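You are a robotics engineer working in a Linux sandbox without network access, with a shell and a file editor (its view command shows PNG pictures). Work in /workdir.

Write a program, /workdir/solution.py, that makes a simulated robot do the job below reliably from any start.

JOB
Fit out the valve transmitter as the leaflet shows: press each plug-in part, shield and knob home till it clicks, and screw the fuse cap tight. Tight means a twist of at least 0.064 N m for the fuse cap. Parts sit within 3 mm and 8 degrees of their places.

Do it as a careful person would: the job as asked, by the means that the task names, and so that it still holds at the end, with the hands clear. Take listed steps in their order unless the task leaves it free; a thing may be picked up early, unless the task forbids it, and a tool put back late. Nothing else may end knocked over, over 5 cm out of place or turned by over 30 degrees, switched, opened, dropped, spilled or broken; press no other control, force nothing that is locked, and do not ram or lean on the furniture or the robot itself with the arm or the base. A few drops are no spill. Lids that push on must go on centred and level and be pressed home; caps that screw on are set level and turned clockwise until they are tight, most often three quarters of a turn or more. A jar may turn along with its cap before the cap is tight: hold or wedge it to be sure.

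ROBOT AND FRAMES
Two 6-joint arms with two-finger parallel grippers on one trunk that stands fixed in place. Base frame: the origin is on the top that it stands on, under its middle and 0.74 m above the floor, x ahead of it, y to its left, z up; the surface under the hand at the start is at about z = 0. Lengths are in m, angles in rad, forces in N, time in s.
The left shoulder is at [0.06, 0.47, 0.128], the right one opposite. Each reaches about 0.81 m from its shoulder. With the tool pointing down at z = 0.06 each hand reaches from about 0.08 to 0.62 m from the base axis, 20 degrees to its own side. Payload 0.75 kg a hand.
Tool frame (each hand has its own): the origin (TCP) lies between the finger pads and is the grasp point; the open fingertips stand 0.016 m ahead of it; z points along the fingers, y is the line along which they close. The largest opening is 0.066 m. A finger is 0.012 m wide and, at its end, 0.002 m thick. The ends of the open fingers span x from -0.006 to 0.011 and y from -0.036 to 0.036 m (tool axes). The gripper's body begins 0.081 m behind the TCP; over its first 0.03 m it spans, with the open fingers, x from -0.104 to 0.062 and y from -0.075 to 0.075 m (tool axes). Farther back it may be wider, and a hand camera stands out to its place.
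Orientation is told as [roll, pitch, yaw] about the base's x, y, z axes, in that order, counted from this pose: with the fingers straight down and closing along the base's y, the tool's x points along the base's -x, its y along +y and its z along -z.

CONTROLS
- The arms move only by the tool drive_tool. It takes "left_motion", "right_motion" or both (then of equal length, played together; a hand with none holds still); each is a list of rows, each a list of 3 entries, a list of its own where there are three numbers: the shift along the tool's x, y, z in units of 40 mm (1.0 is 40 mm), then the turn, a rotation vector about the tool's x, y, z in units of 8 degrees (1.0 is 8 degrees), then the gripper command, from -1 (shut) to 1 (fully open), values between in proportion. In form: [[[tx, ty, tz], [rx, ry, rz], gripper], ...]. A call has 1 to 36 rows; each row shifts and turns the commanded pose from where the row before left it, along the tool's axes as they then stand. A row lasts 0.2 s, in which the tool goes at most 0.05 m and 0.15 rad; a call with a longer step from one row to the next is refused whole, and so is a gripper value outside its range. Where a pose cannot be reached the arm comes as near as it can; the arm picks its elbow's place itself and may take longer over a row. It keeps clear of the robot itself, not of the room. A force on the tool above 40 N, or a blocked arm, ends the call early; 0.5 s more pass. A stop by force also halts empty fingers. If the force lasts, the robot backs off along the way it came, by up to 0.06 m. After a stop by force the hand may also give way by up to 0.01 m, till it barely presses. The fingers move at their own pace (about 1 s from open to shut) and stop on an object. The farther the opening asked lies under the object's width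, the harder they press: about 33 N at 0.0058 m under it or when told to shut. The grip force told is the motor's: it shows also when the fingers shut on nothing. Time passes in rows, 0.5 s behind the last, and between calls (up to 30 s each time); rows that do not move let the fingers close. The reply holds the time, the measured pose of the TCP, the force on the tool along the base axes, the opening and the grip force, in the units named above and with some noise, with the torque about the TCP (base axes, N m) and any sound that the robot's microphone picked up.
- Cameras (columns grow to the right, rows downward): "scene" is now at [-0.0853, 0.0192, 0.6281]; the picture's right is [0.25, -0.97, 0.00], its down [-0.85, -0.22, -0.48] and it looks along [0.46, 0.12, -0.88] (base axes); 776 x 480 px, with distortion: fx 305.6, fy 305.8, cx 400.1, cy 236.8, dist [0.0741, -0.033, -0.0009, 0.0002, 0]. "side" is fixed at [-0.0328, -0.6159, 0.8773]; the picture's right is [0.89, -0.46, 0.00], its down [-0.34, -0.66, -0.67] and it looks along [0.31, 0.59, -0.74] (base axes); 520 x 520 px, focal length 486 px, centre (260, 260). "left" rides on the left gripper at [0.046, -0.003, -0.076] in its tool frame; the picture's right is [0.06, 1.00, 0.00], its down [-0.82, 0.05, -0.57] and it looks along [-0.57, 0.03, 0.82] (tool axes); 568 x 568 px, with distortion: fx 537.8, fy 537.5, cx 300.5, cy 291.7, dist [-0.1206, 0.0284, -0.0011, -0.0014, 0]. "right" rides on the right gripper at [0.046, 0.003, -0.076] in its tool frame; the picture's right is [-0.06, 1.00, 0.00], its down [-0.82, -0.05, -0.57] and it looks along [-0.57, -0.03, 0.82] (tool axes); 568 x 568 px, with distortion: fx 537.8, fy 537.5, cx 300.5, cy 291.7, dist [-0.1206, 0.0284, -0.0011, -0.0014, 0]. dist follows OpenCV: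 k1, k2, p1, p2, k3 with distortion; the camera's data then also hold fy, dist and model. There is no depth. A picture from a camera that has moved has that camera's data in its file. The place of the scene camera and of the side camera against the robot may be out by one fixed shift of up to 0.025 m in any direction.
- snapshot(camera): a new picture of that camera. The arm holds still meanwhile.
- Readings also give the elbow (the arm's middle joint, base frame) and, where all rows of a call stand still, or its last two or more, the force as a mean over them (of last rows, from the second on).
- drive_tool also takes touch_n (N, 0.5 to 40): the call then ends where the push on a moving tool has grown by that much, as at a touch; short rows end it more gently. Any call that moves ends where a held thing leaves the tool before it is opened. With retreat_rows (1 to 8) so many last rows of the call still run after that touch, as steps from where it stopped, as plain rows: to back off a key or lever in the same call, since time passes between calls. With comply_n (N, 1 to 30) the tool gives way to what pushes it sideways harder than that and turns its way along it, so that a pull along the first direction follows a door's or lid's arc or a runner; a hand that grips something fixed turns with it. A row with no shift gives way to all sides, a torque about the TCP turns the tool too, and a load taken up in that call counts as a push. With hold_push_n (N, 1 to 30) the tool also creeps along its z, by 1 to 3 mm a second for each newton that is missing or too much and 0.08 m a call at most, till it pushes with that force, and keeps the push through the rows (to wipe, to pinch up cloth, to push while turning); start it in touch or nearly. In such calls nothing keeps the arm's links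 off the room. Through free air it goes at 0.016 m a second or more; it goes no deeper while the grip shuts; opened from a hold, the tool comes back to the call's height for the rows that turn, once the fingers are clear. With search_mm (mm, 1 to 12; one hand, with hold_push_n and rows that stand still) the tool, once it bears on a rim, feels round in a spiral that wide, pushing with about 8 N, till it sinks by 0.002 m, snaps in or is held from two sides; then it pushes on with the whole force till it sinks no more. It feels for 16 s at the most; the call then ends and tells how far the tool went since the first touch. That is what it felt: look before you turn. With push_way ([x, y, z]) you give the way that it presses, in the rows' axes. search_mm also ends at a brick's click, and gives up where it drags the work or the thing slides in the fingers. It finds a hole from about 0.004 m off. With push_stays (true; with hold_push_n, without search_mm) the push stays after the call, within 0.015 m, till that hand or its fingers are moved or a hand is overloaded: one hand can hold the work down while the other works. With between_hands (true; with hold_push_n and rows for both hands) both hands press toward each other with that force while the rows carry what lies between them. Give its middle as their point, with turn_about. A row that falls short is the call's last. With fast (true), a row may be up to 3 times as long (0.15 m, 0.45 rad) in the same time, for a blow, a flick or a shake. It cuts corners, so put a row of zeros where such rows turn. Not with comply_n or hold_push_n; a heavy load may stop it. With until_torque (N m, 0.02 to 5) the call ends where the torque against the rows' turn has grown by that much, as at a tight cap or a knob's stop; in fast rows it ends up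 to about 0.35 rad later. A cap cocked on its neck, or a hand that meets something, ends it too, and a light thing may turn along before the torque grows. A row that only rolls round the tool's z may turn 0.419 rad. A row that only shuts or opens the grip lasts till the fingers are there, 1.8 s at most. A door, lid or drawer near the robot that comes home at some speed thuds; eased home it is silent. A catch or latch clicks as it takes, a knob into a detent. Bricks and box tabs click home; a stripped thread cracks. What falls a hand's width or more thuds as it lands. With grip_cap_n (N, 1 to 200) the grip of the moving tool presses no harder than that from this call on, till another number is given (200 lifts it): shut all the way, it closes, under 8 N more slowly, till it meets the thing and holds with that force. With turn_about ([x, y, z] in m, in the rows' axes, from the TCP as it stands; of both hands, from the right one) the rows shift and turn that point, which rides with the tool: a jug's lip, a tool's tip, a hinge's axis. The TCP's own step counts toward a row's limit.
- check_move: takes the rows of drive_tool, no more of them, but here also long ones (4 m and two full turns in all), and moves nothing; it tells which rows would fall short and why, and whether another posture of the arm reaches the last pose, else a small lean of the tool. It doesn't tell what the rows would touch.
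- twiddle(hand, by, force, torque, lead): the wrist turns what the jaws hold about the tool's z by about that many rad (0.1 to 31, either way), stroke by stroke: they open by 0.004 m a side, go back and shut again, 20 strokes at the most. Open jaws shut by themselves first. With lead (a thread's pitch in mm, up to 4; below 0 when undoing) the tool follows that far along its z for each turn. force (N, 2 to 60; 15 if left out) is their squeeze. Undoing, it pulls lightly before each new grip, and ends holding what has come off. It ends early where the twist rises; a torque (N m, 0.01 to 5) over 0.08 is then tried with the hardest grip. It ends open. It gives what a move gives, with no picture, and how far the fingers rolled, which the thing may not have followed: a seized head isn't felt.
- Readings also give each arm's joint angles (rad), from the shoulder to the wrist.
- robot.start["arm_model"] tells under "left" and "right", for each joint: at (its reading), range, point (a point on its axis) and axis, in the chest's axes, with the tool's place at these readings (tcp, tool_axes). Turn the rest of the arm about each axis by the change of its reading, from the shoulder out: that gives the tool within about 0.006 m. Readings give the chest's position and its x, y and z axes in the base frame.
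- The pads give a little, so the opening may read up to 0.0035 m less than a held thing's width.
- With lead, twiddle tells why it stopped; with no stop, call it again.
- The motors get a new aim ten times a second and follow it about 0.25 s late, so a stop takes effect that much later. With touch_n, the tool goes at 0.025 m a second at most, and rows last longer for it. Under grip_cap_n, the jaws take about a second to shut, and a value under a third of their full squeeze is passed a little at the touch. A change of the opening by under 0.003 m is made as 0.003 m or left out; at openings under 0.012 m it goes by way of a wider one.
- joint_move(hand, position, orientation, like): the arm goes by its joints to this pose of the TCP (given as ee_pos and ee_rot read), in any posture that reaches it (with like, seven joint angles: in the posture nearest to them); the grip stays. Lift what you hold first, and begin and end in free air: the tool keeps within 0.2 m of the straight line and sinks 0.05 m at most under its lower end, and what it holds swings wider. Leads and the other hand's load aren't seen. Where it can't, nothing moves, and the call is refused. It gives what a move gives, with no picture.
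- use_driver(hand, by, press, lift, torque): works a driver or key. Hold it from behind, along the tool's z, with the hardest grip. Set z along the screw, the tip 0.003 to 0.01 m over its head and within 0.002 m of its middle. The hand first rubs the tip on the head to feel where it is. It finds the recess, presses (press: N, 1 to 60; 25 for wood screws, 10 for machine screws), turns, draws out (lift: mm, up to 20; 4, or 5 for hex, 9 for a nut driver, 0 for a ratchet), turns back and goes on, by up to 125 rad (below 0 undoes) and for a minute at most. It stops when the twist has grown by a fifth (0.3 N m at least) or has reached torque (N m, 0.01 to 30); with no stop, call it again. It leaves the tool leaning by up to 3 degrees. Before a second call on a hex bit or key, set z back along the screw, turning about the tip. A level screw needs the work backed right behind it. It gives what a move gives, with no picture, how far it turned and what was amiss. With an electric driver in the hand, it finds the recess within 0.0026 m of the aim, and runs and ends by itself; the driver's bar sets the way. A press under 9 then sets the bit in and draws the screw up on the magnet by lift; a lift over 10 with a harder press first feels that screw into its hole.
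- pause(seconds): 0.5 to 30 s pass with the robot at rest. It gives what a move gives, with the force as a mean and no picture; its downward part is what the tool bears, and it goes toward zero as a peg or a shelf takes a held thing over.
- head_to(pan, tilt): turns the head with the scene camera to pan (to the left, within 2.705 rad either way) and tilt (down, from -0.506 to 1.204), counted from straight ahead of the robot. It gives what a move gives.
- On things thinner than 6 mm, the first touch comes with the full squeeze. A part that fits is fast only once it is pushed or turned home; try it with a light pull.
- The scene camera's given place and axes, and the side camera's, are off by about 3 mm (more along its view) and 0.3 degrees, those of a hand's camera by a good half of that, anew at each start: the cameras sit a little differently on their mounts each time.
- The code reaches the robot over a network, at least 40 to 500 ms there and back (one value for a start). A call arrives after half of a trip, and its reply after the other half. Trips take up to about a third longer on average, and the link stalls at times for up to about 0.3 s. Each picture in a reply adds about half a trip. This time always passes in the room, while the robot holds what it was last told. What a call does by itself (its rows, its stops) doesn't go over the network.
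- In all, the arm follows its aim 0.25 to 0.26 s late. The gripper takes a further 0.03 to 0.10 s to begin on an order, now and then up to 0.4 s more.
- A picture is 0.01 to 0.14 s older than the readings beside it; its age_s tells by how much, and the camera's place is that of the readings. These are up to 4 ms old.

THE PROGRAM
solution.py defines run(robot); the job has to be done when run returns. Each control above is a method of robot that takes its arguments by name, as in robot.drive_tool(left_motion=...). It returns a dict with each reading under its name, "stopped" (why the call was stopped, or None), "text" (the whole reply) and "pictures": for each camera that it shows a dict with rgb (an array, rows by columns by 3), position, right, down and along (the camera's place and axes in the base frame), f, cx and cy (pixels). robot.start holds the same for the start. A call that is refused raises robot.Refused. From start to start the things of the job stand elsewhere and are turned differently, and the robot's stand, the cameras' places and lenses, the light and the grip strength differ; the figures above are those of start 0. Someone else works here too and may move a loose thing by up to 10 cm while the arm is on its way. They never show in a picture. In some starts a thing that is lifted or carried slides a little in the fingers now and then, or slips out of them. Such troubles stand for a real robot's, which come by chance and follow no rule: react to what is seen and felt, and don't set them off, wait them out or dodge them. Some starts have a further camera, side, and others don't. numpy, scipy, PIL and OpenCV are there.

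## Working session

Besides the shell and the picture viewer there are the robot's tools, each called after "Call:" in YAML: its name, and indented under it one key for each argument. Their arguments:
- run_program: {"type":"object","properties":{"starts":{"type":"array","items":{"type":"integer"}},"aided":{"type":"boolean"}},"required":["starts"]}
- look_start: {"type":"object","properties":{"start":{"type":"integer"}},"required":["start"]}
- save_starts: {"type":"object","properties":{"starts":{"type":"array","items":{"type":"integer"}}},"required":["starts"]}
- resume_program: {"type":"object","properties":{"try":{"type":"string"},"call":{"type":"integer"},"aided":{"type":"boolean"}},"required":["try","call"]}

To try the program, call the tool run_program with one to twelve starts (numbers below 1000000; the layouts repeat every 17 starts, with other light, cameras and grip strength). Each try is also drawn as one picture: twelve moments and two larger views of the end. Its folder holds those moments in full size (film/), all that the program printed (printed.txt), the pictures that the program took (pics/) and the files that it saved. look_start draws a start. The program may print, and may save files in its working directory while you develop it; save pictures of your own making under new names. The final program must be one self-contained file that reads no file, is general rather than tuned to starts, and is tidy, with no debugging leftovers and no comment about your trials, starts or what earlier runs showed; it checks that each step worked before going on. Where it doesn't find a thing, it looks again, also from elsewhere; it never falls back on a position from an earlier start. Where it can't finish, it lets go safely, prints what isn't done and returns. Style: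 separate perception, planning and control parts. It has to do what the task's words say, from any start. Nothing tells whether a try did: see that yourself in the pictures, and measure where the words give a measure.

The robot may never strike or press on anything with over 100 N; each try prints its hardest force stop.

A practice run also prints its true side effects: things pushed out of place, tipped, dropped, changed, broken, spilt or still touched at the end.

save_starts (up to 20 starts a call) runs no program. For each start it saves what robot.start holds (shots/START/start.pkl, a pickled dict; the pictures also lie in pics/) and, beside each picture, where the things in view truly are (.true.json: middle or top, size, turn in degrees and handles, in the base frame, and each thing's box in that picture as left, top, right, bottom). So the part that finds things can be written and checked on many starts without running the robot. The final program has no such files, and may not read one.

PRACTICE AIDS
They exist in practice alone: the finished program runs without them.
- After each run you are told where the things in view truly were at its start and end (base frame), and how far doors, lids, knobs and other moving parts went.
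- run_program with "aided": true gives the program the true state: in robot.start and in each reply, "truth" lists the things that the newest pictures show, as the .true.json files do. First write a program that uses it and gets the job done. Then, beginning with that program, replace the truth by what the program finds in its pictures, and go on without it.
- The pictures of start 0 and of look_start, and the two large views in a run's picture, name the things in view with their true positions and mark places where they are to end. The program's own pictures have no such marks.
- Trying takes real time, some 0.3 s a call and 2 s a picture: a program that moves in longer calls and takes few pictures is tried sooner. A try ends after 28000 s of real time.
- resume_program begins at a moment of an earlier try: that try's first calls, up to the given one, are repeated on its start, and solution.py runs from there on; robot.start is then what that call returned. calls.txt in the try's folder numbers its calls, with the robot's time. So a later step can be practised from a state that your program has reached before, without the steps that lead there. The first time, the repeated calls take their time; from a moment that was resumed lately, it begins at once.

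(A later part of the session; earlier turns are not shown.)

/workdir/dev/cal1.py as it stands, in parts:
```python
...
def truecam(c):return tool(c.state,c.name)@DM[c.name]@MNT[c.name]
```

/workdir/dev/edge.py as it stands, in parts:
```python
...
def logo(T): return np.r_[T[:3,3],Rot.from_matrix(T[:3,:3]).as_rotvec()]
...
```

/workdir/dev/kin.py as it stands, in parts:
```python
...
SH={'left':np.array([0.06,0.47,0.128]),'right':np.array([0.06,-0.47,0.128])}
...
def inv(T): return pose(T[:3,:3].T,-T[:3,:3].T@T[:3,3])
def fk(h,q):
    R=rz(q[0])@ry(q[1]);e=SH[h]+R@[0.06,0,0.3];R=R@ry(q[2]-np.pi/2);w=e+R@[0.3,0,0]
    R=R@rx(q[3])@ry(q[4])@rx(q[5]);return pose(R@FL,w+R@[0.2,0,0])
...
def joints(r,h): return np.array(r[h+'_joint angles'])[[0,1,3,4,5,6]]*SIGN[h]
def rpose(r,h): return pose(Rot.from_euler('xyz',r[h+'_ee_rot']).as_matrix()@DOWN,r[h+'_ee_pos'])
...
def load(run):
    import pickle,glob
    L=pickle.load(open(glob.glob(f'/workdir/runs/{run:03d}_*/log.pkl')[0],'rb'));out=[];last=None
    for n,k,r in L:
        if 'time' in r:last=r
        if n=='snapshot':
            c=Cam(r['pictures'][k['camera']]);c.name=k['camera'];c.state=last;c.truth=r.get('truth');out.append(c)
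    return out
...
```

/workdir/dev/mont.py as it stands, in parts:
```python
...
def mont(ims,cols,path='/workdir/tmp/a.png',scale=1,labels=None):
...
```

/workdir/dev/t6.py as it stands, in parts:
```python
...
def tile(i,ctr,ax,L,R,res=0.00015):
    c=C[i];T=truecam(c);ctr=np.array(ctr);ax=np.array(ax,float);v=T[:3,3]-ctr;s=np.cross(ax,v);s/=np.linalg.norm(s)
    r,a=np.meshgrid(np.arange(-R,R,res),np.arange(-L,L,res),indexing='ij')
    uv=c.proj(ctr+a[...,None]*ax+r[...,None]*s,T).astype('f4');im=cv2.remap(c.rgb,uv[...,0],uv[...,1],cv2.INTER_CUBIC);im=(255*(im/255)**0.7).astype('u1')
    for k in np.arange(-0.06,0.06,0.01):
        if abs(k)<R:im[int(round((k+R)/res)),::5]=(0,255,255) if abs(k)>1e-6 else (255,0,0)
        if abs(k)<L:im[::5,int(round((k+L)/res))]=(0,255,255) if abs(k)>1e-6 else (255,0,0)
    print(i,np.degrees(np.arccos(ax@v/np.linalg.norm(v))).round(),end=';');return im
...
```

```bash
cd /workdir; cat dev/cal1.py dev/t7.py dev/rec.py dev/mont.py dev/ba.py dev/t3.py dev/t6.py solution.py; cat shots/1/pics/*scene*.true.json | head -c 3000; ls shots/1 shots/1/pics runs/008_start1
```

```text
from kin import *
OFF={'left':np.array([-10.08,3.07,-5.53,40.23,37.55,-46.03])/1e3,'right':np.array([1.9,1.42,5.43,0.94,18.42,10.49])/1e3}
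DM={'left':expo_ for expo_ in [0]}
from edge import expo
DM={'left':expo(np.array([0.19,0.04,1.24,-0.63,-3.1,-0.45])/1e3),'right':expo(np.array([-0.18,1.15,-1.89,1.12,-0.08,0.18])/1e3)}
MNT={'left':np.array([[0.06004,-0.81669,-0.57395,0.04644],[0.9982,0.04943,0.03409,-0.00266],[0.00053,-0.57496,0.81818,-0.07656],[0,0,0,1]]),'right':np.array([[-0.05968,-0.817,-0.57355,0.04627],[0.99822,-0.04901,-0.03406,0.00268],[-0.00028,-0.57456,0.81846,-0.07624],[0,0,0,1]])}
def tool(st,h):q=joints(st,h);return rpose(st,h)@inv(fk(h,q))@fk(h,q+OFF[h])
def truecam(c):return tool(c.state,c.name)@DM[c.name]@MNT[c.name]
from cal1 import *
from ba import *
from mont import *
import pickle
np.set_printoptions(precision=1,suppress=True,linewidth=200)
C=load(6)
def lathe(prof,circ,extra=(),solid=None):
    s=Shape();prof=np.array(prof)/1e3
    for (r0,z0),(r1,z1) in zip(prof,prof[1:]):
        s.wall(0,0,z0,r0,z1,r1,8)
        for t in(0.25,0.75):s.tubes.append((0,0,z0+(t-.25)*(z1-z0),z0+(t+.25)*(z1-z0),0,min(r0+(t-.25)*(r1-r0),r0+(t+.25)*(r1-r0))))
    for r,z in circ:s.circle(0,0,z/1e3,r/1e3,32)
    for r,z0,z1 in extra:s.wall(0,0,z0/1e3,r/1e3,z1/1e3,r/1e3,8)
    if solid is not None:s.tubes=[(0,0,a/1e3,b/1e3,0,r/1e3) for r,a,b in solid]
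    return s.done()
def o(G):return type('g',(),G)
def coil(G):g=o(G);return lathe([(15-g.c,0),(15,g.c),(15,g.L-g.c2),(15-g.c2,g.L)],[(15-g.c,0),(15,g.c),(15,g.L-g.c2),(15-g.c2,g.L)])
def big(G):g=o(G);return lathe([(g.rb-1.5,0),(g.rb,1.5),(g.rb,g.hb),(g.rn,g.hb+.01),(18,g.z1),(18,g.z2),(g.r3,g.z3),(g.r4,g.z4),(g.rc,g.z4+.01),(g.rc,g.L)],[(g.rb-1.5,0),(g.rb,g.hb),(g.rc-.5,g.L),(g.rm,g.m1),(g.rm,g.m2)],[(g.rp,g.m1+2,g.m2-2)],[(g.rb-1.5,0,2),(g.rb,1.5,g.hb),(g.rp,g.m1,g.m2),(g.rc-.5,g.z4,g.L)])
def small(G):g=o(G);return lathe([(9.3,0),(10.5,1.2),(10.5,g.z1),(g.r2,g.z2),(g.r3,g.L)],[(9.3,0),(g.rm,g.m1),(g.rm,g.m2)],[(g.rp,g.m1+2,g.m2-2)],[(g.rp,g.m1,g.m2),(9.3,0,3)])
def shield(G):g=o(G);return lathe([(15.5,0),(15.5,g.L)],[(15.5,0),(15.5,g.L),(g.ri,0),(g.rh,g.L)])
def cooler(G):g=o(G);return lathe([(13,g.z0),(13,18)],[(13,18),(13,g.z0),(g.ri,18)])
def cap(G):g=o(G);return lathe([(g.r0,0),(g.r0,g.z1),(g.r1,g.z1+.01),(g.r1,g.L)],[(g.r0,0),(g.r1,g.L)])
def knob(G):g=o(G);return lathe([(g.r0,0),(g.r0,g.z1),(g.r1,g.z1+.01),(g.r2,g.L)],[(g.r0,0),(g.r0,g.z1),(g.r1,g.z1),(g.r2,g.L)])
def fuse(G):g=o(G);return lathe([(5,1),(5,37)],[(g.r,38),(5,g.z1),(5,38-g.z1),(5,1)])
def relay(G):
    g=o(G);s=Shape();s.block((-.014,-.014,0),(.014,.014,g.L/1e3),g.r/1e3,(8,8,10));s.rect(0,0,g.z1/1e3,.014,.014,6,6);return s.done()
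def xtal(G):
    g=o(G);s=Shape();s.block((-g.a/1e3,-.0095,0),(g.a/1e3,.0095,g.L/1e3),g.r/1e3,(3,8,10));s.circle(0,0,.01,.001,1);return s.done()
def lying(p,a,h):return pose(rz(np.radians(a))@ry(np.pi/2),p)@pose(np.eye(3),[0,0,-h/1e3])
def st(p):return pose(np.eye(3),[p[0],p[1],0])
J={'coil':(coil,dict(c=1.5,c2=1.5,L=60),range(0,4),[lying((.202,.315,.015),167+k,26.5) for k in(0,180)]),
'big':(big,dict(rb=16.35,hb=22,rn=15,z1=30,z2=74,r3=12,z3=82,r4=6,z4=85,rc=4.5,L=95,rm=15,m1=33,m2=70,rp=12),range(6,12),[lying((.482,.279,.018),102+k,43) for k in(90,270)]),
'cooler':(cooler,dict(z0=1,ri=8),range(12,16),[st((.155,.091))]),
'cap':(cap,dict(r0=12,z1=20,r1=13,L=31),range(16,22),[st((.322,.33))]),
'relay':(relay,dict(L=37,r=1.5,z1=7),range(22,24),[lying((.49,.058,.014),-40+k,15) for k in(0,180)]),
'small':(small,dict(z1=38,r2=6,z2=44.5,r3=2,L=47.5,rm=9,m1=8,m2=33.5,rp=7.3),range(24,30),[lying((.176,-.195,.0105),71+k,20.5) for k in(0,180)]),
'shield':(shield,dict(L=59,ri=14,rh=6),range(30,36),[lying((.152,-.092,.0155),117+k,29.5) for k in(0,180)]),
'xtal':(xtal,dict(a=4.5,L=24,r=1.5),range(36,42),[lying((.167,-.315,.0045),-92+k,10) for k in(90,270)]),
'fuse':(fuse,dict(r=4.3,z1=9),range(42,48),[st((.255,-.497))]),
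'knob':(knob,dict(r0=16,z1=3,r1=13,r2=12.5,L=20),range(48,54),[st((.414,-.46))])}
ims=[];out={}
for k,(f,G,I,Ws) in J.items():
    S=f(G);cs=[C[i] for i in I];best=(0,)
    for W in Ws:
        Ms=[];qs=[]
        for c in cs:
            M=coarse(c,inv(truecam(c))@W,S,R=60,rolls=(0,),scales=(1,));M,q,n=fit(c,M,S,sigmas=(3,2,1.5,1.2),prior=(0.003,0.015));Ms.append(M);qs.append(q)
        if np.mean(qs)>best[0]:best=(np.mean(qs),Ms,W)
    Ms=best[1];G=ba(f,G,cs,Ms,[None]*len(cs),[4,3,3,2,2,2,1.5,1.5,1.5,1.2,1.2,1,1],verbose=False,pw=0.5);S=f(G)
    print(k,round(best[0],2),{a:round(float(b),1) for a,b in G.items()})
    print('   ',*[((truecam(c)@M)[:3,3]-best[2][:3,3])*1000 for c,M in zip(cs,Ms)]);out[k]=(G,list(I),Ms,best[2])
    for c,M in list(zip(cs,Ms))[1:3] if k!='big' else [(cs[j],Ms[j]) for j in(0,2,3,4)]:
        u=c.pix((M@[0,0,G.get('L',20)/2e3,1])[:3]);r=150 if k in('big','coil','shield') else 100;sc=150/r
        im=draw(c,M,S,sc=sc);x,y=(u*sc).astype(int);ims.append(im[max(y-150,0):y+150,max(x-150,0):x+150])
mont(ims,5);pickle.dump(out,open('/workdir/tmp/parts.pkl','wb'))
import pickle,numpy as np
class Rec:
    def __init__(s,robot):
        s.r=robot;s.log=[];s.Refused=robot.Refused;s.start=robot.start;s.add('start',{},robot.start)
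    def add(s,n,kw,r):
        d={k:v for k,v in r.items() if k!='pictures'}
        d['pictures']={c:dict(p) for c,p in r.get('pictures',{}).items()}
        s.log.append((n,kw,d))
    def __getattr__(s,n):
        f=getattr(s.r,n)
        def g(**kw):
            r=f(**kw);s.add(n,kw,r);return r
        return g
    def save(s):pickle.dump(s.log,open('log.pkl','wb'))
import cv2,numpy as np
def mont(ims,cols,path='/workdir/tmp/a.png',scale=1,labels=None):
    out=[]
    for i,im in enumerate(ims):
        im=np.ascontiguousarray(im[...,::-1])
        if scale!=1: im=cv2.resize(im,None,fx=scale,fy=scale,interpolation=cv2.INTER_AREA if scale<1 else cv2.INTER_CUBIC)
        cv2.putText(im,str(labels[i] if labels is not None else i),(4,16),0,0.55,(0,255,255),1,cv2.LINE_AA);out.append(im)
    H=max(o.shape[0] for o in out);W=max(o.shape[1] for o in out)
    out=[cv2.copyMakeBorder(o,0,H-o.shape[0],0,W-o.shape[1],0) for o in out]
    while len(out)%cols: out.append(np.zeros_like(out[0]))
    cv2.imwrite(path,np.vstack([np.hstack(out[i:i+cols]) for i in range(0,len(out),cols)]))
from edge import *
def ba(build,G,C,Ms,masks,sigmas,free=None,pw=0.05,verbose=True):
    G=dict(G);keys=free or list(G)
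    for sg in sigmas:
        S=build(G);Sd=[build({**G,k:G[k]+0.01}) for k in keys];A=np.zeros((len(keys),)*2);b=np.zeros(len(keys));q=[]
        for i,c in enumerate(C):
            M,qq,_=fit(c,Ms[i],S,masks[i],sigmas=(min(sg,2.5),));Ms[i]=M;q.append(qq)
            P,D,ok=visible(c,M,S,masks[i]);eye=inv(M)[:3,3]
            if ok.sum()<10:continue
            Q,uv,t=project(c,M,P[ok],D[ok]);n,off,st=profile(c,uv,t,int(3*sg+2));J=jac(c,Q,n)
            Jg=np.array([(((s.samples(eye)[0][ok]+1e-7-P[ok]).clip(-3e-5,3e-5)@M[:3,:3].T)*J[:,:3]).sum(1)/0.01 for s in Sd]).T
            w=st*np.exp(-0.5*(off/sg)**2);sw=w.sum(1);W=sw/(sw+0.08);m=(w*off).sum(1)/(sw+1e-9)
            App=J.T@(J*W[:,None])+np.diag([1e3]*3+[1e1]*3);Agp=Jg.T@(J*W[:,None])
            A+=Jg.T@(Jg*W[:,None])-Agp@np.linalg.solve(App,Agp.T);b+=Jg.T@(W*m)-Agp@np.linalg.solve(App,J.T@(W*m))
        d=np.linalg.solve(A+np.eye(len(keys))*pw*len(C),b)
        for k,x in zip(keys,d):G[k]+=x
        if verbose:print(sg,round(np.mean(q),3),end='; ')
    return G
from chas import *
import pickle
from scipy.optimize import least_squares
np.set_printoptions(precision=2,suppress=True,linewidth=200)
C=load(5)[:72];G,Ms=pickle.load(open('/workdir/tmp/G3.pkl','rb'))
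MNT={h:expo(np.mean([logo(inv(rpose(c.state,h))@c.T) for c in C if c.name==h],0)) for h in SH}
W0=pose(np.eye(3),[0.352,0,0.044]);hs=list(SH)
Q=[ik(c.name,c.T@inv(MNT[c.name]),joints(c.state,c.name)[4]<0) for c in C];Q=[q if q is not None else joints(c.state,c.name) for q,c in zip(Q,C)]
print(np.array([q-joints(c.state,c.name) for q,c in zip(Q,C)]).std(0)*1000)
Gv=[grav(q) for q in Q]
def res(x,mode):
    W=W0@expo(np.r_[x[0:3],0,0,x[3]]);out=[]
    for c,M,q,g in zip(C,Ms,Q,Gv):
        k=hs.index(c.name);p=x[4+k*30:34+k*30];dq=p[:6].copy()
        if mode>=1:dq+=p[12:18]*g
        if mode>=2:dq+=p[18:24]*np.tanh(g/0.03)
        if mode>=3:dq+=p[24:30]*(q-[(2*k-1),0.4,1.2,0,1.5,0])
        T=c.T@inv(MNT[c.name])@inv(fk(c.name,q))@fk(c.name,q+dq)@expo(p[6:12]);Tt=W@inv(M)@inv(MNT[c.name])
        out.append(logo(inv(T)@Tt)*[1e3,1e3,1e3,500,500,500])
    return np.array(out)
pr=np.r_[[.05]*4,np.tile(np.r_[[.03]*6,[.002]*3,[.004]*3,[.03]*6,[.01]*6,[.01]*6],2)]
for mode in range(4):
    s=least_squares(lambda x:np.r_[res(x,mode).ravel()/0.3,x/pr],np.zeros(64),loss='soft_l1');r=res(s.x,mode)
    print('mode',mode,'rms mm/mrad',r.std(0)*[1,1,1,2,2,2],'W',s.x[:4]*1000)
    for k in(0,1):print(s.x[4+30*k:34+30*k].reshape(5,6)[:2+mode]*1000)
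    if mode==1:print((r*[1,1,1,2,2,2])[::4])
from cal1 import *
from mont import *
C=load(6)
def tile(i,ctr,ax,L,R,res=0.00015):
    c=C[i];T=truecam(c);ctr=np.array(ctr);ax=np.array(ax,float);v=T[:3,3]-ctr;s=np.cross(ax,v);s/=np.linalg.norm(s)
    r,a=np.meshgrid(np.arange(-R,R,res),np.arange(-L,L,res),indexing='ij')
    uv=c.proj(ctr+a[...,None]*ax+r[...,None]*s,T).astype('f4');im=cv2.remap(c.rgb,uv[...,0],uv[...,1],cv2.INTER_CUBIC);im=(255*(im/255)**0.7).astype('u1')
    for k in np.arange(-0.06,0.06,0.01):
        if abs(k)<R:im[int(round((k+R)/res)),::5]=(0,255,255) if abs(k)>1e-6 else (255,0,0)
        if abs(k)<L:im[::5,int(round((k+L)/res))]=(0,255,255) if abs(k)>1e-6 else (255,0,0)
    print(i,np.degrees(np.arccos(ax@v/np.linalg.norm(v))).round(),end=';');return im
d=lambda a:[np.cos(np.radians(a)),np.sin(np.radians(a)),0]
L=0.0565;R=0.0225
ims=[tile(2,(0.202,0.315,0.015),d(167),L,R),tile(8,(0.482,0.279,0.018),d(102),L,R),tile(28,(0.176,-0.195,0.0105),d(161-90),L,R),tile(26,(0.176,-0.195,0.0105),d(161-90),L,R),tile(34,(0.152,-0.092,0.0155),d(117),L,R),tile(12,(0.155,0.091,0.009),(0,0,1),L,R),tile(18,(0.326,0.342,0.015),(0,0,1),L,R),tile(48,(0.416,-0.455,0.012),(0,0,1),L,R),tile(47,(0.255,-0.497,0.019),(0,0,1),L,R),tile(23,(0.49,0.058,0.014),d(-40),L,R)]
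mont(ims,2)
c=load(8)
for c in c[:6]:
    print(c.state['left_opening'],end=' ')
import sys;sys.path.insert(0,'/workdir/dev')
from kin import *
from rec import Rec
def run(robot):
    robot=Rec(robot)
    CAM=np.array([0.046,0,-0.076]);AL=np.array([-0.572,0,0.82])
    jmove(robot,'left',pose(toolR(-0.3,0.3),[0.3,0.4,0.25]))
    def grip(h,T,g):robot.drive_tool(**{h+'_motion':[[[0,0,0],[0,0,0],g]]})
    for h in SH:
        T=pose(toolR(0.9 if h=='right' else -0.9,0.0),[0.3,-0.05 if h=='right' else 0.35,0.16])
        jmove(robot,h,T)
        for g in (1,0.5,0,-0.5,-0.8,-1):
            grip(h,T,g);robot.pause(seconds=0.5);robot.snapshot(camera=h)
        grip(h,T,1)
    R=toolR(-1.3,0.95);tg=np.array([0.25,-0.02,0.17]);T=pose(R,tg-R@AL*0.33-R@CAM);jmove(robot,'left',T)
    for roll in(0,np.pi/2,np.pi,-np.pi/2):
        for g in(1,-1):
            T=pose(toolR(-1.3,0.0,roll),[0.25,-0.02,0.10])
            if ik('right',T) is None:T=pose(toolR(-1.3,0.0,roll+0.2),[0.25,-0.02,0.10])
            jmove(robot,'right',T);grip('right',T,g);robot.pause(seconds=0.5);robot.snapshot(camera='left')
    robot.snapshot(camera='side');robot.snapshot(camera='scene')
    robot.save()
{"time_s": 0.0, "things": [{"name": "anode cooler", "centre": [0.155, 0.091, 0.009], "size": [0.026, 0.026, 0.018], "yaw": -124.0, "tilt": 0, "foot_top_z": [0.0, 0.018], "box": [335, 318, 353, 338]}, {"name": "anode cooler", "centre": [0.297, 0.44, 0.009], "size": [0.026, 0.026, 0.018], "yaw": -73.0, "tilt": 0, "foot_top_z": [0.0, 0.018], "box": [138, 243, 159, 261]}, {"name": "cartridge fuse", "centre": [0.255, -0.497, 0.019], "size": [0.01, 0.01, 0.038], "yaw": -92.0, "tilt": 0, "foot_top_z": [0.0, 0.038], "box": [687, 260, 707, 276]}, {"name": "output valve", "centre": [0.492, 0.13, 0.018], "size": [0.036,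 0.036, 0.104], "yaw": 34.0, "tilt": 90, "foot_top_z": [-0.007, 0.043], "box": [310, 153, 358, 183]}, {"name": "output valve", "centre": [0.482, 0.279, 0.018], "size": [0.036, 0.036, 0.104], "yaw": 102.0, "tilt": 90, "foot_top_z": [-0.007, 0.043], "box": [251, 151, 271, 194]}, {"name": "tank coil", "centre": [0.202, 0.315, 0.015], "size": [0.03, 0.03, 0.067], "yaw": 167.0, "tilt": 90, "foot_top_z": [0.0, 0.03], "box": [189, 278, 225, 323]}, {"name": "antenna relay", "centre": [0.49, 0.058, 0.014], "size": [0.028, 0.028, 0.044], "yaw": -40.0, "tilt": 90, "foot_top_z": [0.0, 0.028], "box": [367, 155, 382, 175]}, {"name": "small valve", "centre": [0.474, -0.471, 0.01], "size": [0.021, 0.021, 0.054], "yaw": 149.0, "tilt": 90, "foot_top_z": [-0.002, 0.023], "box": [619, 164, 650, 181]}, {"name": "valve shield", "centre": [0.496, -0.022, 0.016], "size": [0.031, 0.031, 0.059], "yaw": -171.0, "tilt": 90, "foot_top_z": [0.0, 0.031], "box": [400, 150, 420, 175]}, {"name": "small valve", "centre": [0.418, -0.315, 0.01], "size": [0.021, 0.021, 0.054], "yaw": 175.0, "tilt": 90, "foot_top_z": [-0.002, 0.023], "box": [546, 189, 576, 202]}, {"name": "valve shield", "centre": [0.152, -0.092, 0.016], "size": [0.031, 0.031, 0.059], "yaw": 117.0, "tilt": 90, "foot_top_z": [0.0, 0.031], "box": [438, 309, 480, 345]}, {"name": "small valve", "centre": [0.176, -0.195, 0.01], "size": [0.021, 0.021, 0.054], "yaw": 161.0, "tilt": 90, "foot_top_z": [-0.002, 0.023], "box": [504, 304, 539, 324]}, {"name": "valve shield", "centre": [0.507, -0.292, 0.016], "size": [0.031, 0.031, 0.059], "yaw": 82.0, "tilt": 90, "foot_top_z": [0.0, 0.031], "box": [525, 151, 559, 169]}, {"name": "red crystal", "centre": [0.297, -0.502, 0.005], "size": [0.019, 0.009, 0.028], "yaw": 8.0, "tilt": 90, "foot_top_z": [0.0, 0.009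], "box": [675, 244, 696, 256]}, {"name": "yellow crystal", "centre": [0.189, -0.468, 0.005], "size": [0.019, 0.009, 0.028], "yaw": 82.0, "tilt": 90, "foot_top_z": [0.0, 0.009], "box": [681, 299, 699, 316]}, {"name": "blue crystal", "centre": [0.167, -0.315, 0.005], "size": [0.019, 0.009, 0.028], "yaw": -92.0, "tilt": 90, "foot_top_z": [0.0, 0.009], "box": [589, 312, 606, 330]}]}runs/008_start1:
calls.txt
film
film.png
log.pkl
pics
printed.txt
solution.py

shots/1:
pics
start.pkl

shots/1/pics:
000_left.json
000_left.png
000_left.true.json
000_right.json
000_right.png
000_right.true.json
000_scene.json
000_scene.png
000_scene.true.json
000_side.json
000_side.png
000_side.true.json
```

View /workdir/start0/pics/000_scene.png

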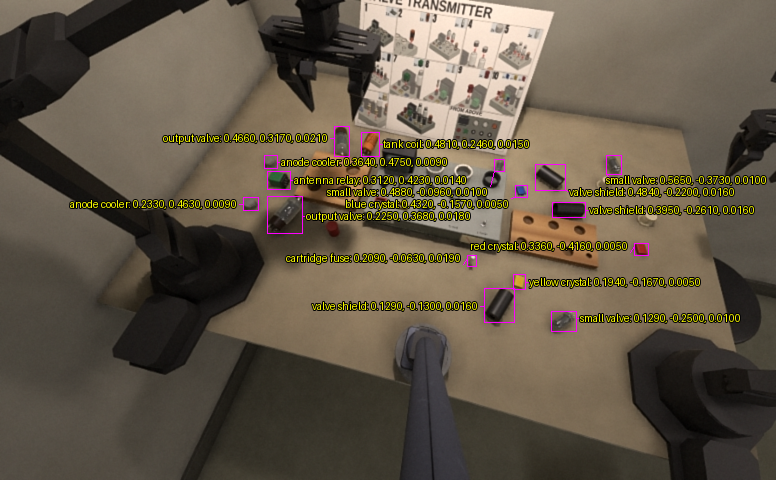

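View /workdir/start0/pics/000_side.png

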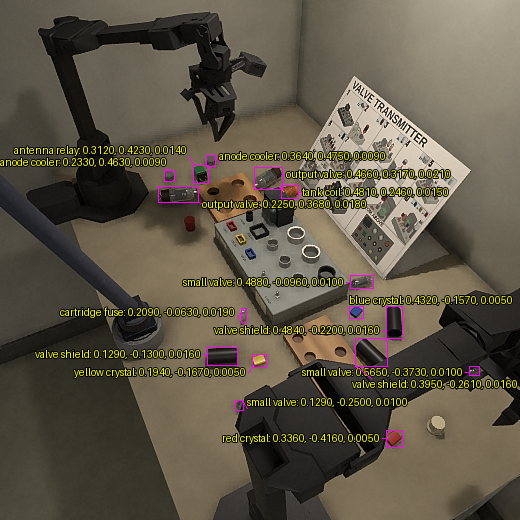

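```bash
cd /workdir/dev; export OMP_NUM_THREADS=1 OPENBLAS_NUM_THREADS=1; cat > /tmp/x.py <<'E'
import sys;sys.path.insert(0,'/workdir/dev')
from edge import *
import pickle,glob
np.set_printoptions(precision=3,suppress=True,linewidth=200)
for s in range(17):
    r=pickle.load(open(f'/workdir/shots/{s}/start.pkl','rb'))
    print(s,list(r['pictures']),r['left_ee_pos'],r['right_ee_pos'],r['head pan, tilt'],[ (logo(inv(fk(h,joints(r,h)))@rpose(r,h))*1000).round(1)[:3] for h in SH]) if s<17 else 0
print({k:(v if k not in('pictures','arm_model','text') else '') for k,v in r.items()})
print({k:v for k,v in r['pictures']['left'].items() if k!='rgb'})
L=pickle.load(open(glob.glob('/workdir/runs/005_*/log.pkl')[0],'rb'))
Q=np.array([joints(r,'right') for n,k,r in L if 'time' in r]);t=2*np.pi/4096
print(np.abs(np.exp(2j*np.pi*Q[:36]/t).mean(0)),np.angle(np.exp(2j*np.pi*Q[:36]/t).mean(0))/2/np.pi)
E=np.array([logo(inv(fk('right',np.round(joints(r,'right')/t)*t))@rpose(r,'right')) for n,k,r in L if 'time' in r])*1000;print(E.mean(0),E.std(0))
E=np.array([logo(inv(fk('right',joints(r,'right')))@rpose(r,'right')) for n,k,r in L if 'time' in r])*1000;print(E.mean(0),E.std(0))
E
python /tmp/x.py
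```

```text
0 ['scene', 'right', 'left', 'side'] [0.2805, 0.2172, 0.2934] [0.3958, -0.4697, 0.2044] [0.251, 1.07] [array([0.3, 0.5, 0.2]), array([ 0.6, -0.1, -0.4])]
1 ['scene', 'right', 'left', 'side'] [0.3126, 0.1678, 0.2393] [0.2827, -0.0664, 0.2828] [-0.007, 0.997] [array([ 0.5,  0.3, -0.3]), array([ 0.4, -0.1, -0.2])]
2 ['scene', 'right', 'left', 'side'] [0.3227, 0.1463, 0.2392] [0.3269, -0.1358, 0.2756] [-0.103, 1.121] [array([0.4, 0.5, 0.3]), array([-0.3, -0.3, -0.1])]
3 ['scene', 'right', 'left', 'side'] [0.3573, 0.2179, 0.2405] [0.3313, -0.1247, 0.2382] [0.056, 0.923] [array([0.4, 0.1, 0. ]), array([ 0.2, -0.3, -0.3])]
4 ['scene', 'right', 'left', 'side'] [0.3632, 0.2582, 0.2402] [0.3517, -0.0422, 0.2373] [-0.031, 0.991] [array([-0.1,  0.5, -0.3]), array([ 0.2, -0. , -0.4])]
5 ['scene', 'right', 'left', 'side'] [0.3172, 0.1587, 0.261] [0.347, -0.0724, 0.2383] [0.143, 1.056] [array([-0.1,  0.4, -0.7]), array([ 0.1, -0.5, -0.8])]
6 ['scene', 'right', 'left', 'side'] [0.3226, 0.2665, 0.2666] [0.2882, -0.0335, 0.2375] [0.141, 1.133] [array([ 0.6,  0.3, -0.2]), array([ 0. , -0.7, -0.5])]
7 ['scene', 'right', 'left', 'side'] [0.3269, 0.1372, 0.239] [0.3427, -0.0896, 0.2383] [-0.253, 0.946] [array([ 0.2,  0.8, -0.5]), array([ 0.3, -0.6, -0.6])]
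8 ['scene', 'right', 'left', 'side'] [0.3443, 0.2375, 0.2401] [0.3723, -0.6581, 0.2274] [-0.117, 1.054] [array([ 0.5, -0.3, -0.2]), array([ 0.4,  0.3, -0.7])]
9 ['scene', 'right', 'left', 'side'] [0.3119, 0.1686, 0.2701] [0.3289, -0.1313, 0.2393] [0.122, 1.136] [array([ 0.4,  0.1, -0.2]), array([ 0.1, -0.3, -0.4])]
10 ['scene', 'right', 'left', 'side'] [0.3379, 0.1068, 0.239] [0.3116, -0.1686, 0.2394] [0.033, 0.888] [array([ 0.1,  0.4, -0.2]), array([0.5, 0.1, 0. ])]
11 ['scene', 'right', 'left', 'side'] [0.3103, 0.1721, 0.28] [0.342, -0.0933, 0.2386] [-0.082, 0.955] [array([-0. ,  0.5, -1.1]), array([-0.1, -0.4, -0.7])]
12 ['scene', 'right', 'left', 'side'] [0.3044, 0.1813, 0.2399] [0.3476, -0.0698, 0.2375] [0.005, 1.028] [array([ 0.8,  0.2, -0.2]), array([ 0.1, -0.5, -1. ])]
13 ['scene', 'right', 'left', 'side'] [0.3, 0.1889, 0.2672] [0.2885, -0.0307, 0.238] [0.016, 0.927] [array([ 0.3,  0.2, -0.5]), array([-0. , -0.6,  0. ])]
14 ['scene', 'right', 'left', 'side'] [0.3207, 0.1518, 0.2391] [0.3268, -0.1368, 0.239] [0.091, 0.997] [array([-0. ,  0.4,  0.2]), array([ 0.5, -0.2, -0.5])]
15 ['scene', 'right', 'left', 'side'] [0.2756, 0.0914, 0.2853] [0.3284, -0.1325, 0.2773] [-0.133, 1.052] [array([ 0.9,  0.6, -0.3]), array([ 0.4, -0.6, -0.3])]
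16 ['scene', 'right', 'left', 'side'] [0.3078, 0.2838, 0.3011] [0.2889, -0.0252, 0.238] [-0.012, 0.922] [array([0.3, 0. , 0.3]), array([-0.1, -0.2, -0.4])]
{'stopped': None, 'text': '', 'time': 0.0, 'left_ee_pos': [0.3078, 0.2838, 0.3011], 'left_ee_rot': [0.005, 0.007, -0.002], 'left_force': [0.0, -0.7, -0.3], 'left_torque': [0.0, -0.01, -0.02], 'left_opening': 0.0659, 'left_grasp_force': 0.0, 'left_joint angles': [0.644, -0.133, 0.0, 1.475, 0.0, 1.808, 0.641], 'left_elbow': [0.076, 0.4581, 0.4328], 'right_ee_pos': [0.2889, -0.0252, 0.238], 'right_ee_rot': [-0.012, 0.007, 0.002], 'right_force': [0.6, 0.8, -0.2], 'right_torque': [0.02, 0.03, -0.03], 'right_opening': 0.0659, 'right_grasp_force': 0.1, 'right_joint angles': [1.096, 0.602, 0.0, 0.642, 0.0, 1.913, 1.093], 'right_elbow': [0.1601, -0.2752, 0.341], 'chest position': [0.0001, -0.0, 0.1282], 'chest axes': [[1.0, -0.0002, 0.0], [0.0002, 1.0, 0.0], [0.0, 0.0, 1.0]], 'head pan, tilt': [-0.012, 0.922], 'pictures': '', 'arm_model': ''}
{'position': array([0.262, 0.281, 0.378]), 'right': array([-0.058,  0.998,  0.005]), 'down': array([0.821, 0.045, 0.569]), 'along': array([ 0.568,  0.038, -0.822]), 'f': 537.8, 'cx': 300.5, 'cy': 291.7, 'fy': 537.5, 'dist': array([-0.121,  0.028, -0.001, -0.001,  0.   ]), 'model': 'radial', 'age_s': 0.024}
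[0.322 0.17  0.189 0.06  0.03  0.123] [ 0.027  0.477  0.112  0.369  0.182 -0.418]
[ 0.145  0.108 -0.283 -0.341 -1.066  0.387] [0.264 0.35  0.342 0.851 1.208 1.022]
[ 0.25   0.055 -0.207 -0.238 -0.665  0.695] [0.267 0.288 0.403 0.778 0.917 0.852]
```

```bash
cd /workdir/dev; export OMP_NUM_THREADS=1 OPENBLAS_NUM_THREADS=1; cat > /tmp/x.py <<'E'
import sys;sys.path.insert(0,'/workdir/dev')
from cal1 import *
from mont import *
import pickle,glob
np.set_printoptions(precision=4,suppress=True,linewidth=200)
r=pickle.load(open('/workdir/shots/1/start.pkl','rb'))
for j in r['arm_model']['right'] if isinstance(r['arm_model']['right'],list) else [r['arm_model']['right']]:print(j)
C=load(5);G,Ms=pickle.load(open('/workdir/tmp/G3.pkl','rb'));print({k:round(float(v),2) for k,v in G.items()})
print(np.mean([logo(truecam(c)@M) for c,M in zip(C,Ms)],0))
ims=[cv2.resize((255*(r['pictures'][k]['rgb']/255)**0.7).astype('u1'),None,fx=s,fy=s,interpolation=cv2.INTER_CUBIC) for k,s in(('scene',1.4),('side',1.3))]
mont(ims,2)
E
python /tmp/x.py
```

```text
{'at': [1.06675, 0.45239, 0.0, 0.74002, 0.00035, 1.9621, 1.06535], 'range': [[-3.05433, 3.05433], [-1.81514, 1.22173], [0.0, 0.0], [0.03491, 3.10669], [-3.05433, 3.05433], [-1.8326, 2.19911], [-3.05433, 3.05433]], 'point': [[0.06, -0.47, -0.048], [0.06, -0.47, 0.0], [0.06, -0.47, 0.0], [0.1492, -0.3083, 0.2438], [0.239, -0.1455, 0.3177], [0.2839, -0.0642, 0.3546], [0.2832, -0.0653, 0.2499]], 'axis': [[0.0, 0.0, 1.0], [-0.8756, 0.483, 0.0], [0.0, 0.0, 0.0], [-0.8756, 0.483, 0.0], [0.4488, 0.8137, 0.3694], [-0.8757, 0.4829, 0.0003], [-0.0065, -0.0112, -0.9999]], 'slides': [False, False, False, False, False, False, False], 'tcp': [0.2826, -0.0664, 0.1549], 'tool_axes': [[-1.0, -0.0007, 0.0057], [-0.0008, 0.9999, -0.0112], [-0.0057, -0.0112,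 -0.9999]]}
{'hx': 94.75, 'hy': 149.87, 'x0': 0.0, 'y0': 0.0, 'ox': 56.0, 'o1': 18.0, 'o2': -48.0, 'cx': 56.0, 'cy': -114.0, 'oro': 20.55, 'ori': 16.7, 'oh': 18.95, 'cro': 18.85, 'cri': 15.32, 'ch': 16.88, 'sx': -6.0, 's1': 18.0, 's2': -40.0, 's3': -98.0, 'sro': 13.47, 'sri': 10.84, 'sh': 15.98, 'rx': -12.0, 'ry': 72.0, 'rho': 17.4, 'rhi': 14.38, 'rh': 12.77, 'fx': -12.0, 'fy': 124.0, 'fro': 8.9, 'fri': 5.49, 'fh': 21.85, 'kx': -62.0, 'k1': 118.0, 'k2': 68.0, 'k3': 18.0, 'kox': 7.94, 'koy': 12.95, 'kix': 4.83, 'kiy': 9.85, 'kh': 9.91, 'nx': -64.0, 'n1': -50.0, 'n2': -112.0, 'nr': 3.0, 'nh': 15.03, 'tx': 52.27, 'ty': 99.81, 'thx': 22.53, 'thy': 36.83, 'th': 60.06, 'cf': 1.44, 'H': 44.26, 'rb': 2.99, 'trb': 4.68}Traceback (most recent call last):
  File "/tmp/x.py", line 9, in <module>
    print(np.mean([logo(truecam(c)@M) for c,M in zip(C,Ms)],0))
                   ^^^^
NameError: name 'logo' is not defined
```

View /workdir/tmp/a.png

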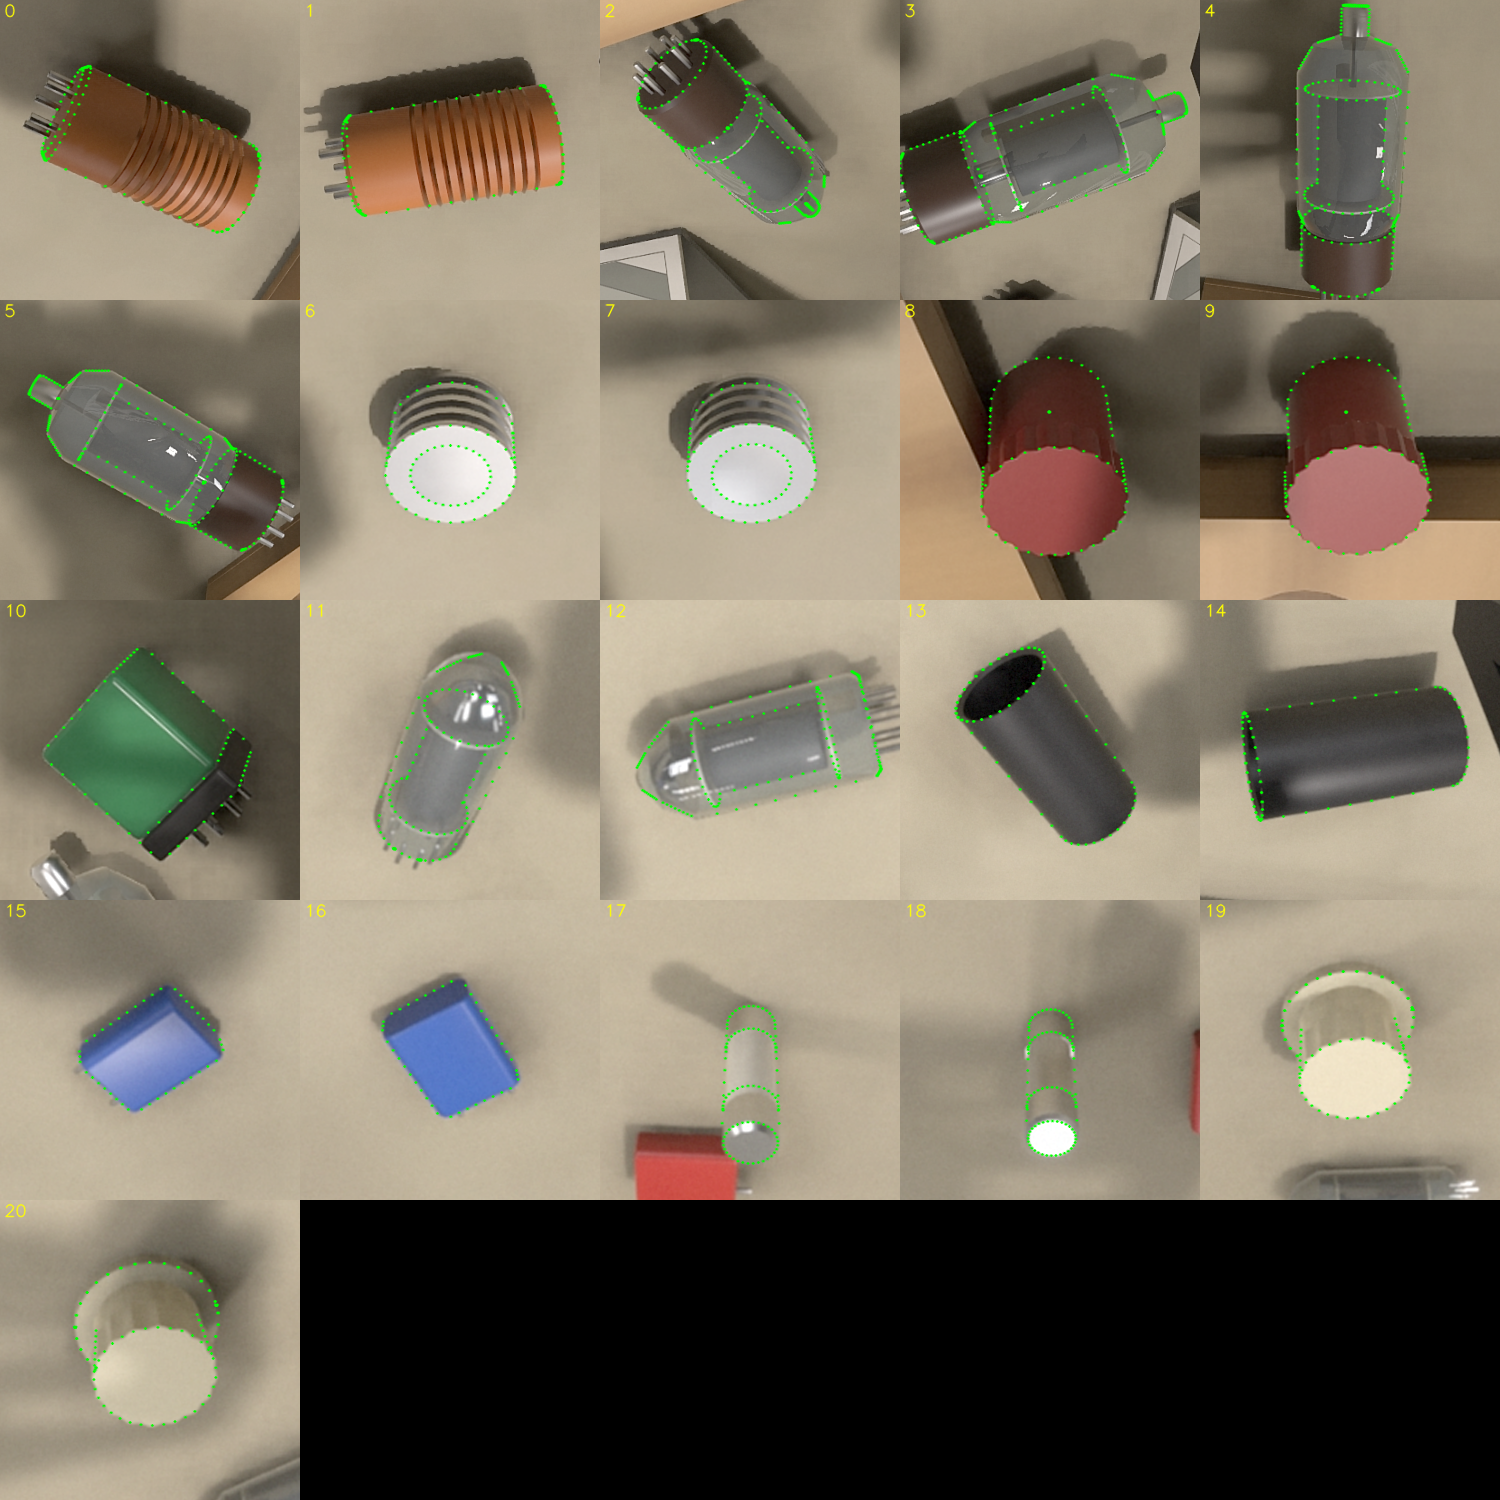

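```bash
mkdir -p /workdir/src; cd /workdir/src
cat > a_geometry.py <<'E'
"""Fits out the valve transmitter with both arms.

Parts of the program: geometry, descriptions of the robot and of the things,
perception, planning, control, and the job that ties them together.
Lengths are in metres and angles in radians, except in tables marked as mm.
"""
import itertools
from dataclasses import dataclass, field

import cv2
import numpy as np
from scipy.optimize import least_squares, linear_sum_assignment
from scipy.spatial.transform import Rotation

MM = 0.001
DEG = np.pi / 180
X, Y, Z = range(3)
UP = np.array([0.0, 0.0, 1.0])


# ======================================================================
# Geometry: poses are 4 x 4 matrices, and may be stacked
# ======================================================================

def shift(x=0.0, y=0.0, z=0.0):
    x, y, z = np.broadcast_arrays(x, y, z)
    pose = np.tile(np.eye(4), x.shape + (1, 1))
    pose[..., 0, 3], pose[..., 1, 3], pose[..., 2, 3] = x, y, z
    return pose


def spin(axis, angle):
    angle = np.asarray(angle, float)
    i, j = (axis + 1) % 3, (axis + 2) % 3
    pose = np.tile(np.eye(4), angle.shape + (1, 1))
    pose[..., i, i] = pose[..., j, j] = np.cos(angle)
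    pose[..., j, i] = np.sin(angle)
    pose[..., i, j] = -np.sin(angle)
    return pose


def make_pose(axes, place):
    pose = np.eye(4)
    pose[:3, :3], pose[:3, 3] = axes, place
    return pose


def inverse(pose):
    result = np.zeros_like(pose)
    result[..., :3, :3] = np.swapaxes(pose[..., :3, :3], -1, -2)
    result[..., :3, 3:] = -result[..., :3, :3] @ pose[..., :3, 3:]
    result[..., 3, 3] = 1
    return result


def move_points(pose, points):
    """Points (n, 3) carried by a pose, or by each pose of a stack."""
    return points @ np.swapaxes(pose[..., :3, :3], -1, -2) + pose[..., None, :3, 3]


def from_vector(vector):
    """The pose for a shift and a rotation vector, six numbers in all."""
    return make_pose(cv2.Rodrigues(np.array(vector[3:], float))[0], vector[:3])


def to_vector(pose):
    return np.r_[pose[:3, 3], Rotation.from_matrix(pose[:3, :3]).as_rotvec()]


def unit(vector):
    return vector / (np.linalg.norm(vector, axis=-1, keepdims=True) + 1e-12)


def angle_between(a, b):
    return np.arctan2(np.linalg.norm(np.cross(a, b)), np.dot(a, b))


def aligned(pose, axis, direction, about=None):
    """The pose turned the shortest way until one of its axes lies along a direction."""
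    about = pose[:3, 3] if about is None else about
    turn = unit(np.cross(pose[:3, axis], direction)) * angle_between(pose[:3, axis], direction)
    return shift(*about) @ from_vector(np.r_[0, 0, 0, turn]) @ shift(*-about) @ pose


def blend(start, end, share):
    """The pose a share of the straight way from start to end."""
    return start @ from_vector(share * to_vector(inverse(start) @ end))


class Solid:
    """A box, or a cylinder round its own z axis, that the arms keep clear of."""

    def __init__(self, pose, half, is_round=False):
        self.pose, self.half, self.is_round = pose, np.array(half, float), is_round
        self.extent = np.abs(pose[:3, :3]) @ self.half

    @classmethod
    def box(cls, frame, xs, ys, zs):
        bounds = np.array([xs, ys, zs])
        return cls(frame @ shift(*bounds.mean(1)), np.abs(bounds[:, 1] - bounds[:, 0]) / 2)

    @classmethod
    def post(cls, frame, radius, bottom, top):
        return cls(frame @ shift(z=(bottom + top) / 2), (radius, radius, (top - bottom) / 2), True)

    def distance(self, points):
        """Signed distance of points from the surface."""
        local = np.abs((points - self.pose[:3, 3]) @ self.pose[:3, :3])
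        if self.is_round:
            beyond = np.stack([np.hypot(local[..., 0], local[..., 1]), local[..., 2]], -1) - self.half[1:]
        else:
            beyond = local - self.half
        return np.linalg.norm(np.maximum(beyond, 0), axis=-1) + np.minimum(beyond.max(-1), 0)
E
cat > b_robot.py <<'E'


# ======================================================================
# The robot: kinematics and outline
# ======================================================================

SIDES = ("left", "right")
OTHER_SIDE = {"left": "right", "right": "left"}
SHOULDER = {"left": np.array([0.06, 0.47, 0.128]), "right": np.array([0.06, -0.47, 0.128])}
JOINT_SIGN = {"left": np.array([-1.0, 1, 1, -1, 1, -1]), "right": np.ones(6)}
ELBOW = (0.05955, 0.0, 0.3)
FOREARM = 0.3
HAND = 0.1997
FULL_OPENING = 0.066
FINGERS_DOWN = np.diag([-1.0, 1.0, -1.0, 1.0])
# The wrist is only ever bent one way, so that no path crosses its straight posture.
JOINT_LOW = np.array([-2.6, -1.3, 0.26, -2.98, 0.22, -2.98])
JOINT_HIGH = np.array([2.6, 1.19, 2.95, 2.98, 2.13, 2.98])


def link_poses(side, q):
    """Poses of the upper arm, the forearm and the tool at joint angles q (..., 6)."""
    upper = shift(*SHOULDER[side]) @ spin(Z, q[..., 0]) @ spin(Y, q[..., 1])
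    fore = upper @ shift(*ELBOW) @ spin(Y, q[..., 2] - np.pi / 2)
    wrist = fore @ shift(x=FOREARM) @ spin(X, q[..., 3]) @ spin(Y, q[..., 4]) @ spin(X, q[..., 5])
    return upper, fore, wrist @ shift(x=HAND) @ spin(Y, np.pi / 2)


def tool_pose(side, q):
    return link_poses(side, q)[2]


def solve_joints(side, tool):
    """Joint angles for tool poses; nan where the wrist is out of reach."""
    wrist = tool[..., :3, 3] - HAND * tool[..., :3, Z] - SHOULDER[side]
    out = np.hypot(wrist[..., 0], wrist[..., 1])
    span = np.hypot(out, wrist[..., 2])
    upper, slant = np.hypot(ELBOW[0], ELBOW[2]), np.arctan2(ELBOW[0], ELBOW[2])
    with np.errstate(invalid="ignore", divide="ignore"):
        at_shoulder = np.arccos((upper ** 2 + span ** 2 - FOREARM ** 2) / (2 * upper * span))
        at_elbow = np.arccos((upper ** 2 + FOREARM ** 2 - span ** 2) / (2 * upper * FOREARM))
        waist = np.arctan2(wrist[..., 1], wrist[..., 0])
        shoulder = np.pi / 2 - np.arctan2(wrist[..., 2], out) - at_shoulder - slant
        elbow = np.pi - at_elbow + slant
        rest = inverse(spin(Z, waist) @ spin(Y, shoulder + elbow - np.pi / 2)) @ tool @ spin(Y, -np.pi / 2)
        return np.stack([waist, shoulder, elbow, np.arctan2(rest[..., 1, 0], -rest[..., 2, 0]),
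                         np.arccos(np.clip(rest[..., 0, 0], -1, 1)),
                         np.arctan2(rest[..., 0, 1], rest[..., 0, 2])], -1)


def joint_room(q):
    """How far the joint nearest to its limit is from it; negative where q is not usable."""
    return np.nan_to_num(np.minimum(q - JOINT_LOW, JOINT_HIGH - q).min(-1), nan=-1.0)


def joint_axes(side, q):
    """Direction of each joint's axis, and a point on it."""
    upper, fore, tool = link_poses(side, q)
    wrist = (fore @ shift(x=FOREARM))[:3, 3]
    pitch = (fore @ spin(X, q[3]))[:3, Y]
    axes = np.array([UP, upper[:3, Y], fore[:3, Y], fore[:3, X], pitch, tool[:3, Z]])
    return axes, np.array([upper[:3, 3], upper[:3, 3], fore[:3, 3], wrist, wrist, wrist])


def jacobian(side, q, point):
    """Shift of a point on the tool, and the tool's turn, per radian of each joint."""
    axes, origins = joint_axes(side, q)
    return np.c_[np.cross(axes, point - origins), axes].T


def gravity_torque(side, q):
    upper, fore, tool = link_poses(side, q)
    axes, origins = joint_axes(side, q)
    links = ((0.79, upper @ (0.02, 0, 0.2, 1), 2), (0.85, fore @ (0.2, 0, 0, 1), 3),
             (0.75, tool @ (-0.008, 0, -0.105, 1), 6))
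    torque = np.zeros(6)
    for mass, centre, carriers in links:
        moments = np.cross(centre[:3] - origins, -9.81 * mass * UP)
        torque[:carriers] += (moments * axes).sum(1)[:carriers]
    return torque


def ball_row(start, end, count, radius):
    return np.c_[np.linspace(start, end, count), np.full(count, radius)]


# A finger's cross-sections in the tool frame (mm): z, least x, most x, thickness.
FINGER = np.array([(16, -6, 11, 2), (12, -6, 11.5, 3.8), (8, -6, 12, 5.5), (4, -6.5, 12.5, 7.3), (0, -7, 13, 9),
                   (-5, -9.5, 14, 11), (-11, -12, 15, 14), (-20, -17, 17, 18), (-30, -22, 22, 22),
                   (-41, -28, 27, 26), (-55, -30, 30, 27), (-70, -30, 30, 27)]) * MM
# Balls (x, y, z, radius) that cover the links, with the clearance they are to keep.
UPPER_ARM_BALLS = ball_row((0, 0, 0.11), (0, 0, 0.29), 5, 0.052)
FOREARM_BALLS = np.r_[ball_row((0, 0, 0), (0.06, 0, 0), 2, 0.06), ball_row((0.11, 0, 0), (0.3, 0, 0), 6, 0.047)]
GRIPPER_BALLS = np.concatenate([
    ball_row((-0.014, -0.066, -0.087), (-0.014, 0.066, -0.087), 8, 0.019),
    ball_row((0.012, -0.066, -0.087), (0.012, 0.066, -0.087), 8, 0.019),
    ball_row((0.054, 0, -0.085), (0.03, 0, -0.1), 2, 0.02),
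    ball_row((-0.093, -0.012, -0.106), (-0.093, 0.012, -0.106), 2, 0.022),
    ball_row((-0.082, 0, -0.124), (-0.05, 0, -0.122), 2, 0.034),
    ball_row((-0.01, 0, -0.12), (0, 0, -0.17), 3, 0.04)])


def finger_balls(opening):
    rows = []
    for z, least, most, thickness in FINGER:
        radius = thickness / 2
        for sign in (-1, 1):
            y = sign * (opening / 2 + radius)
            ends = (least + radius, y, min(z, 0.015)), (most - radius, y, min(z, 0.015))
            rows.append(ball_row(*ends, 3, radius))
    return np.concatenate(rows)
E
cd ../dev; cat > /tmp/x.py <<'E'
import sys;sys.path.insert(0,'/workdir/dev')
from cal1 import *
from edge import *
from mont import *
import pickle,glob
np.set_printoptions(precision=4,suppress=True,linewidth=200)
r=pickle.load(open('/workdir/shots/1/start.pkl','rb'))
C=load(5);G,Ms=pickle.load(open('/workdir/tmp/G3.pkl','rb'))
print(np.mean([logo(truecam(c)@M) for c,M in zip(C,Ms)],0))
ims=[cv2.resize((255*(r['pictures'][k]['rgb']/255)**0.7).astype('u1'),None,fx=s,fy=s,interpolation=cv2.INTER_CUBIC) for k,s in(('scene',1.2),('side',1.1))]
mont(ims,2)
E
python /tmp/x.py
```

```text
[ 0.3428 -0.0081  0.0503  0.0008 -0.0011  0.0034]
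```

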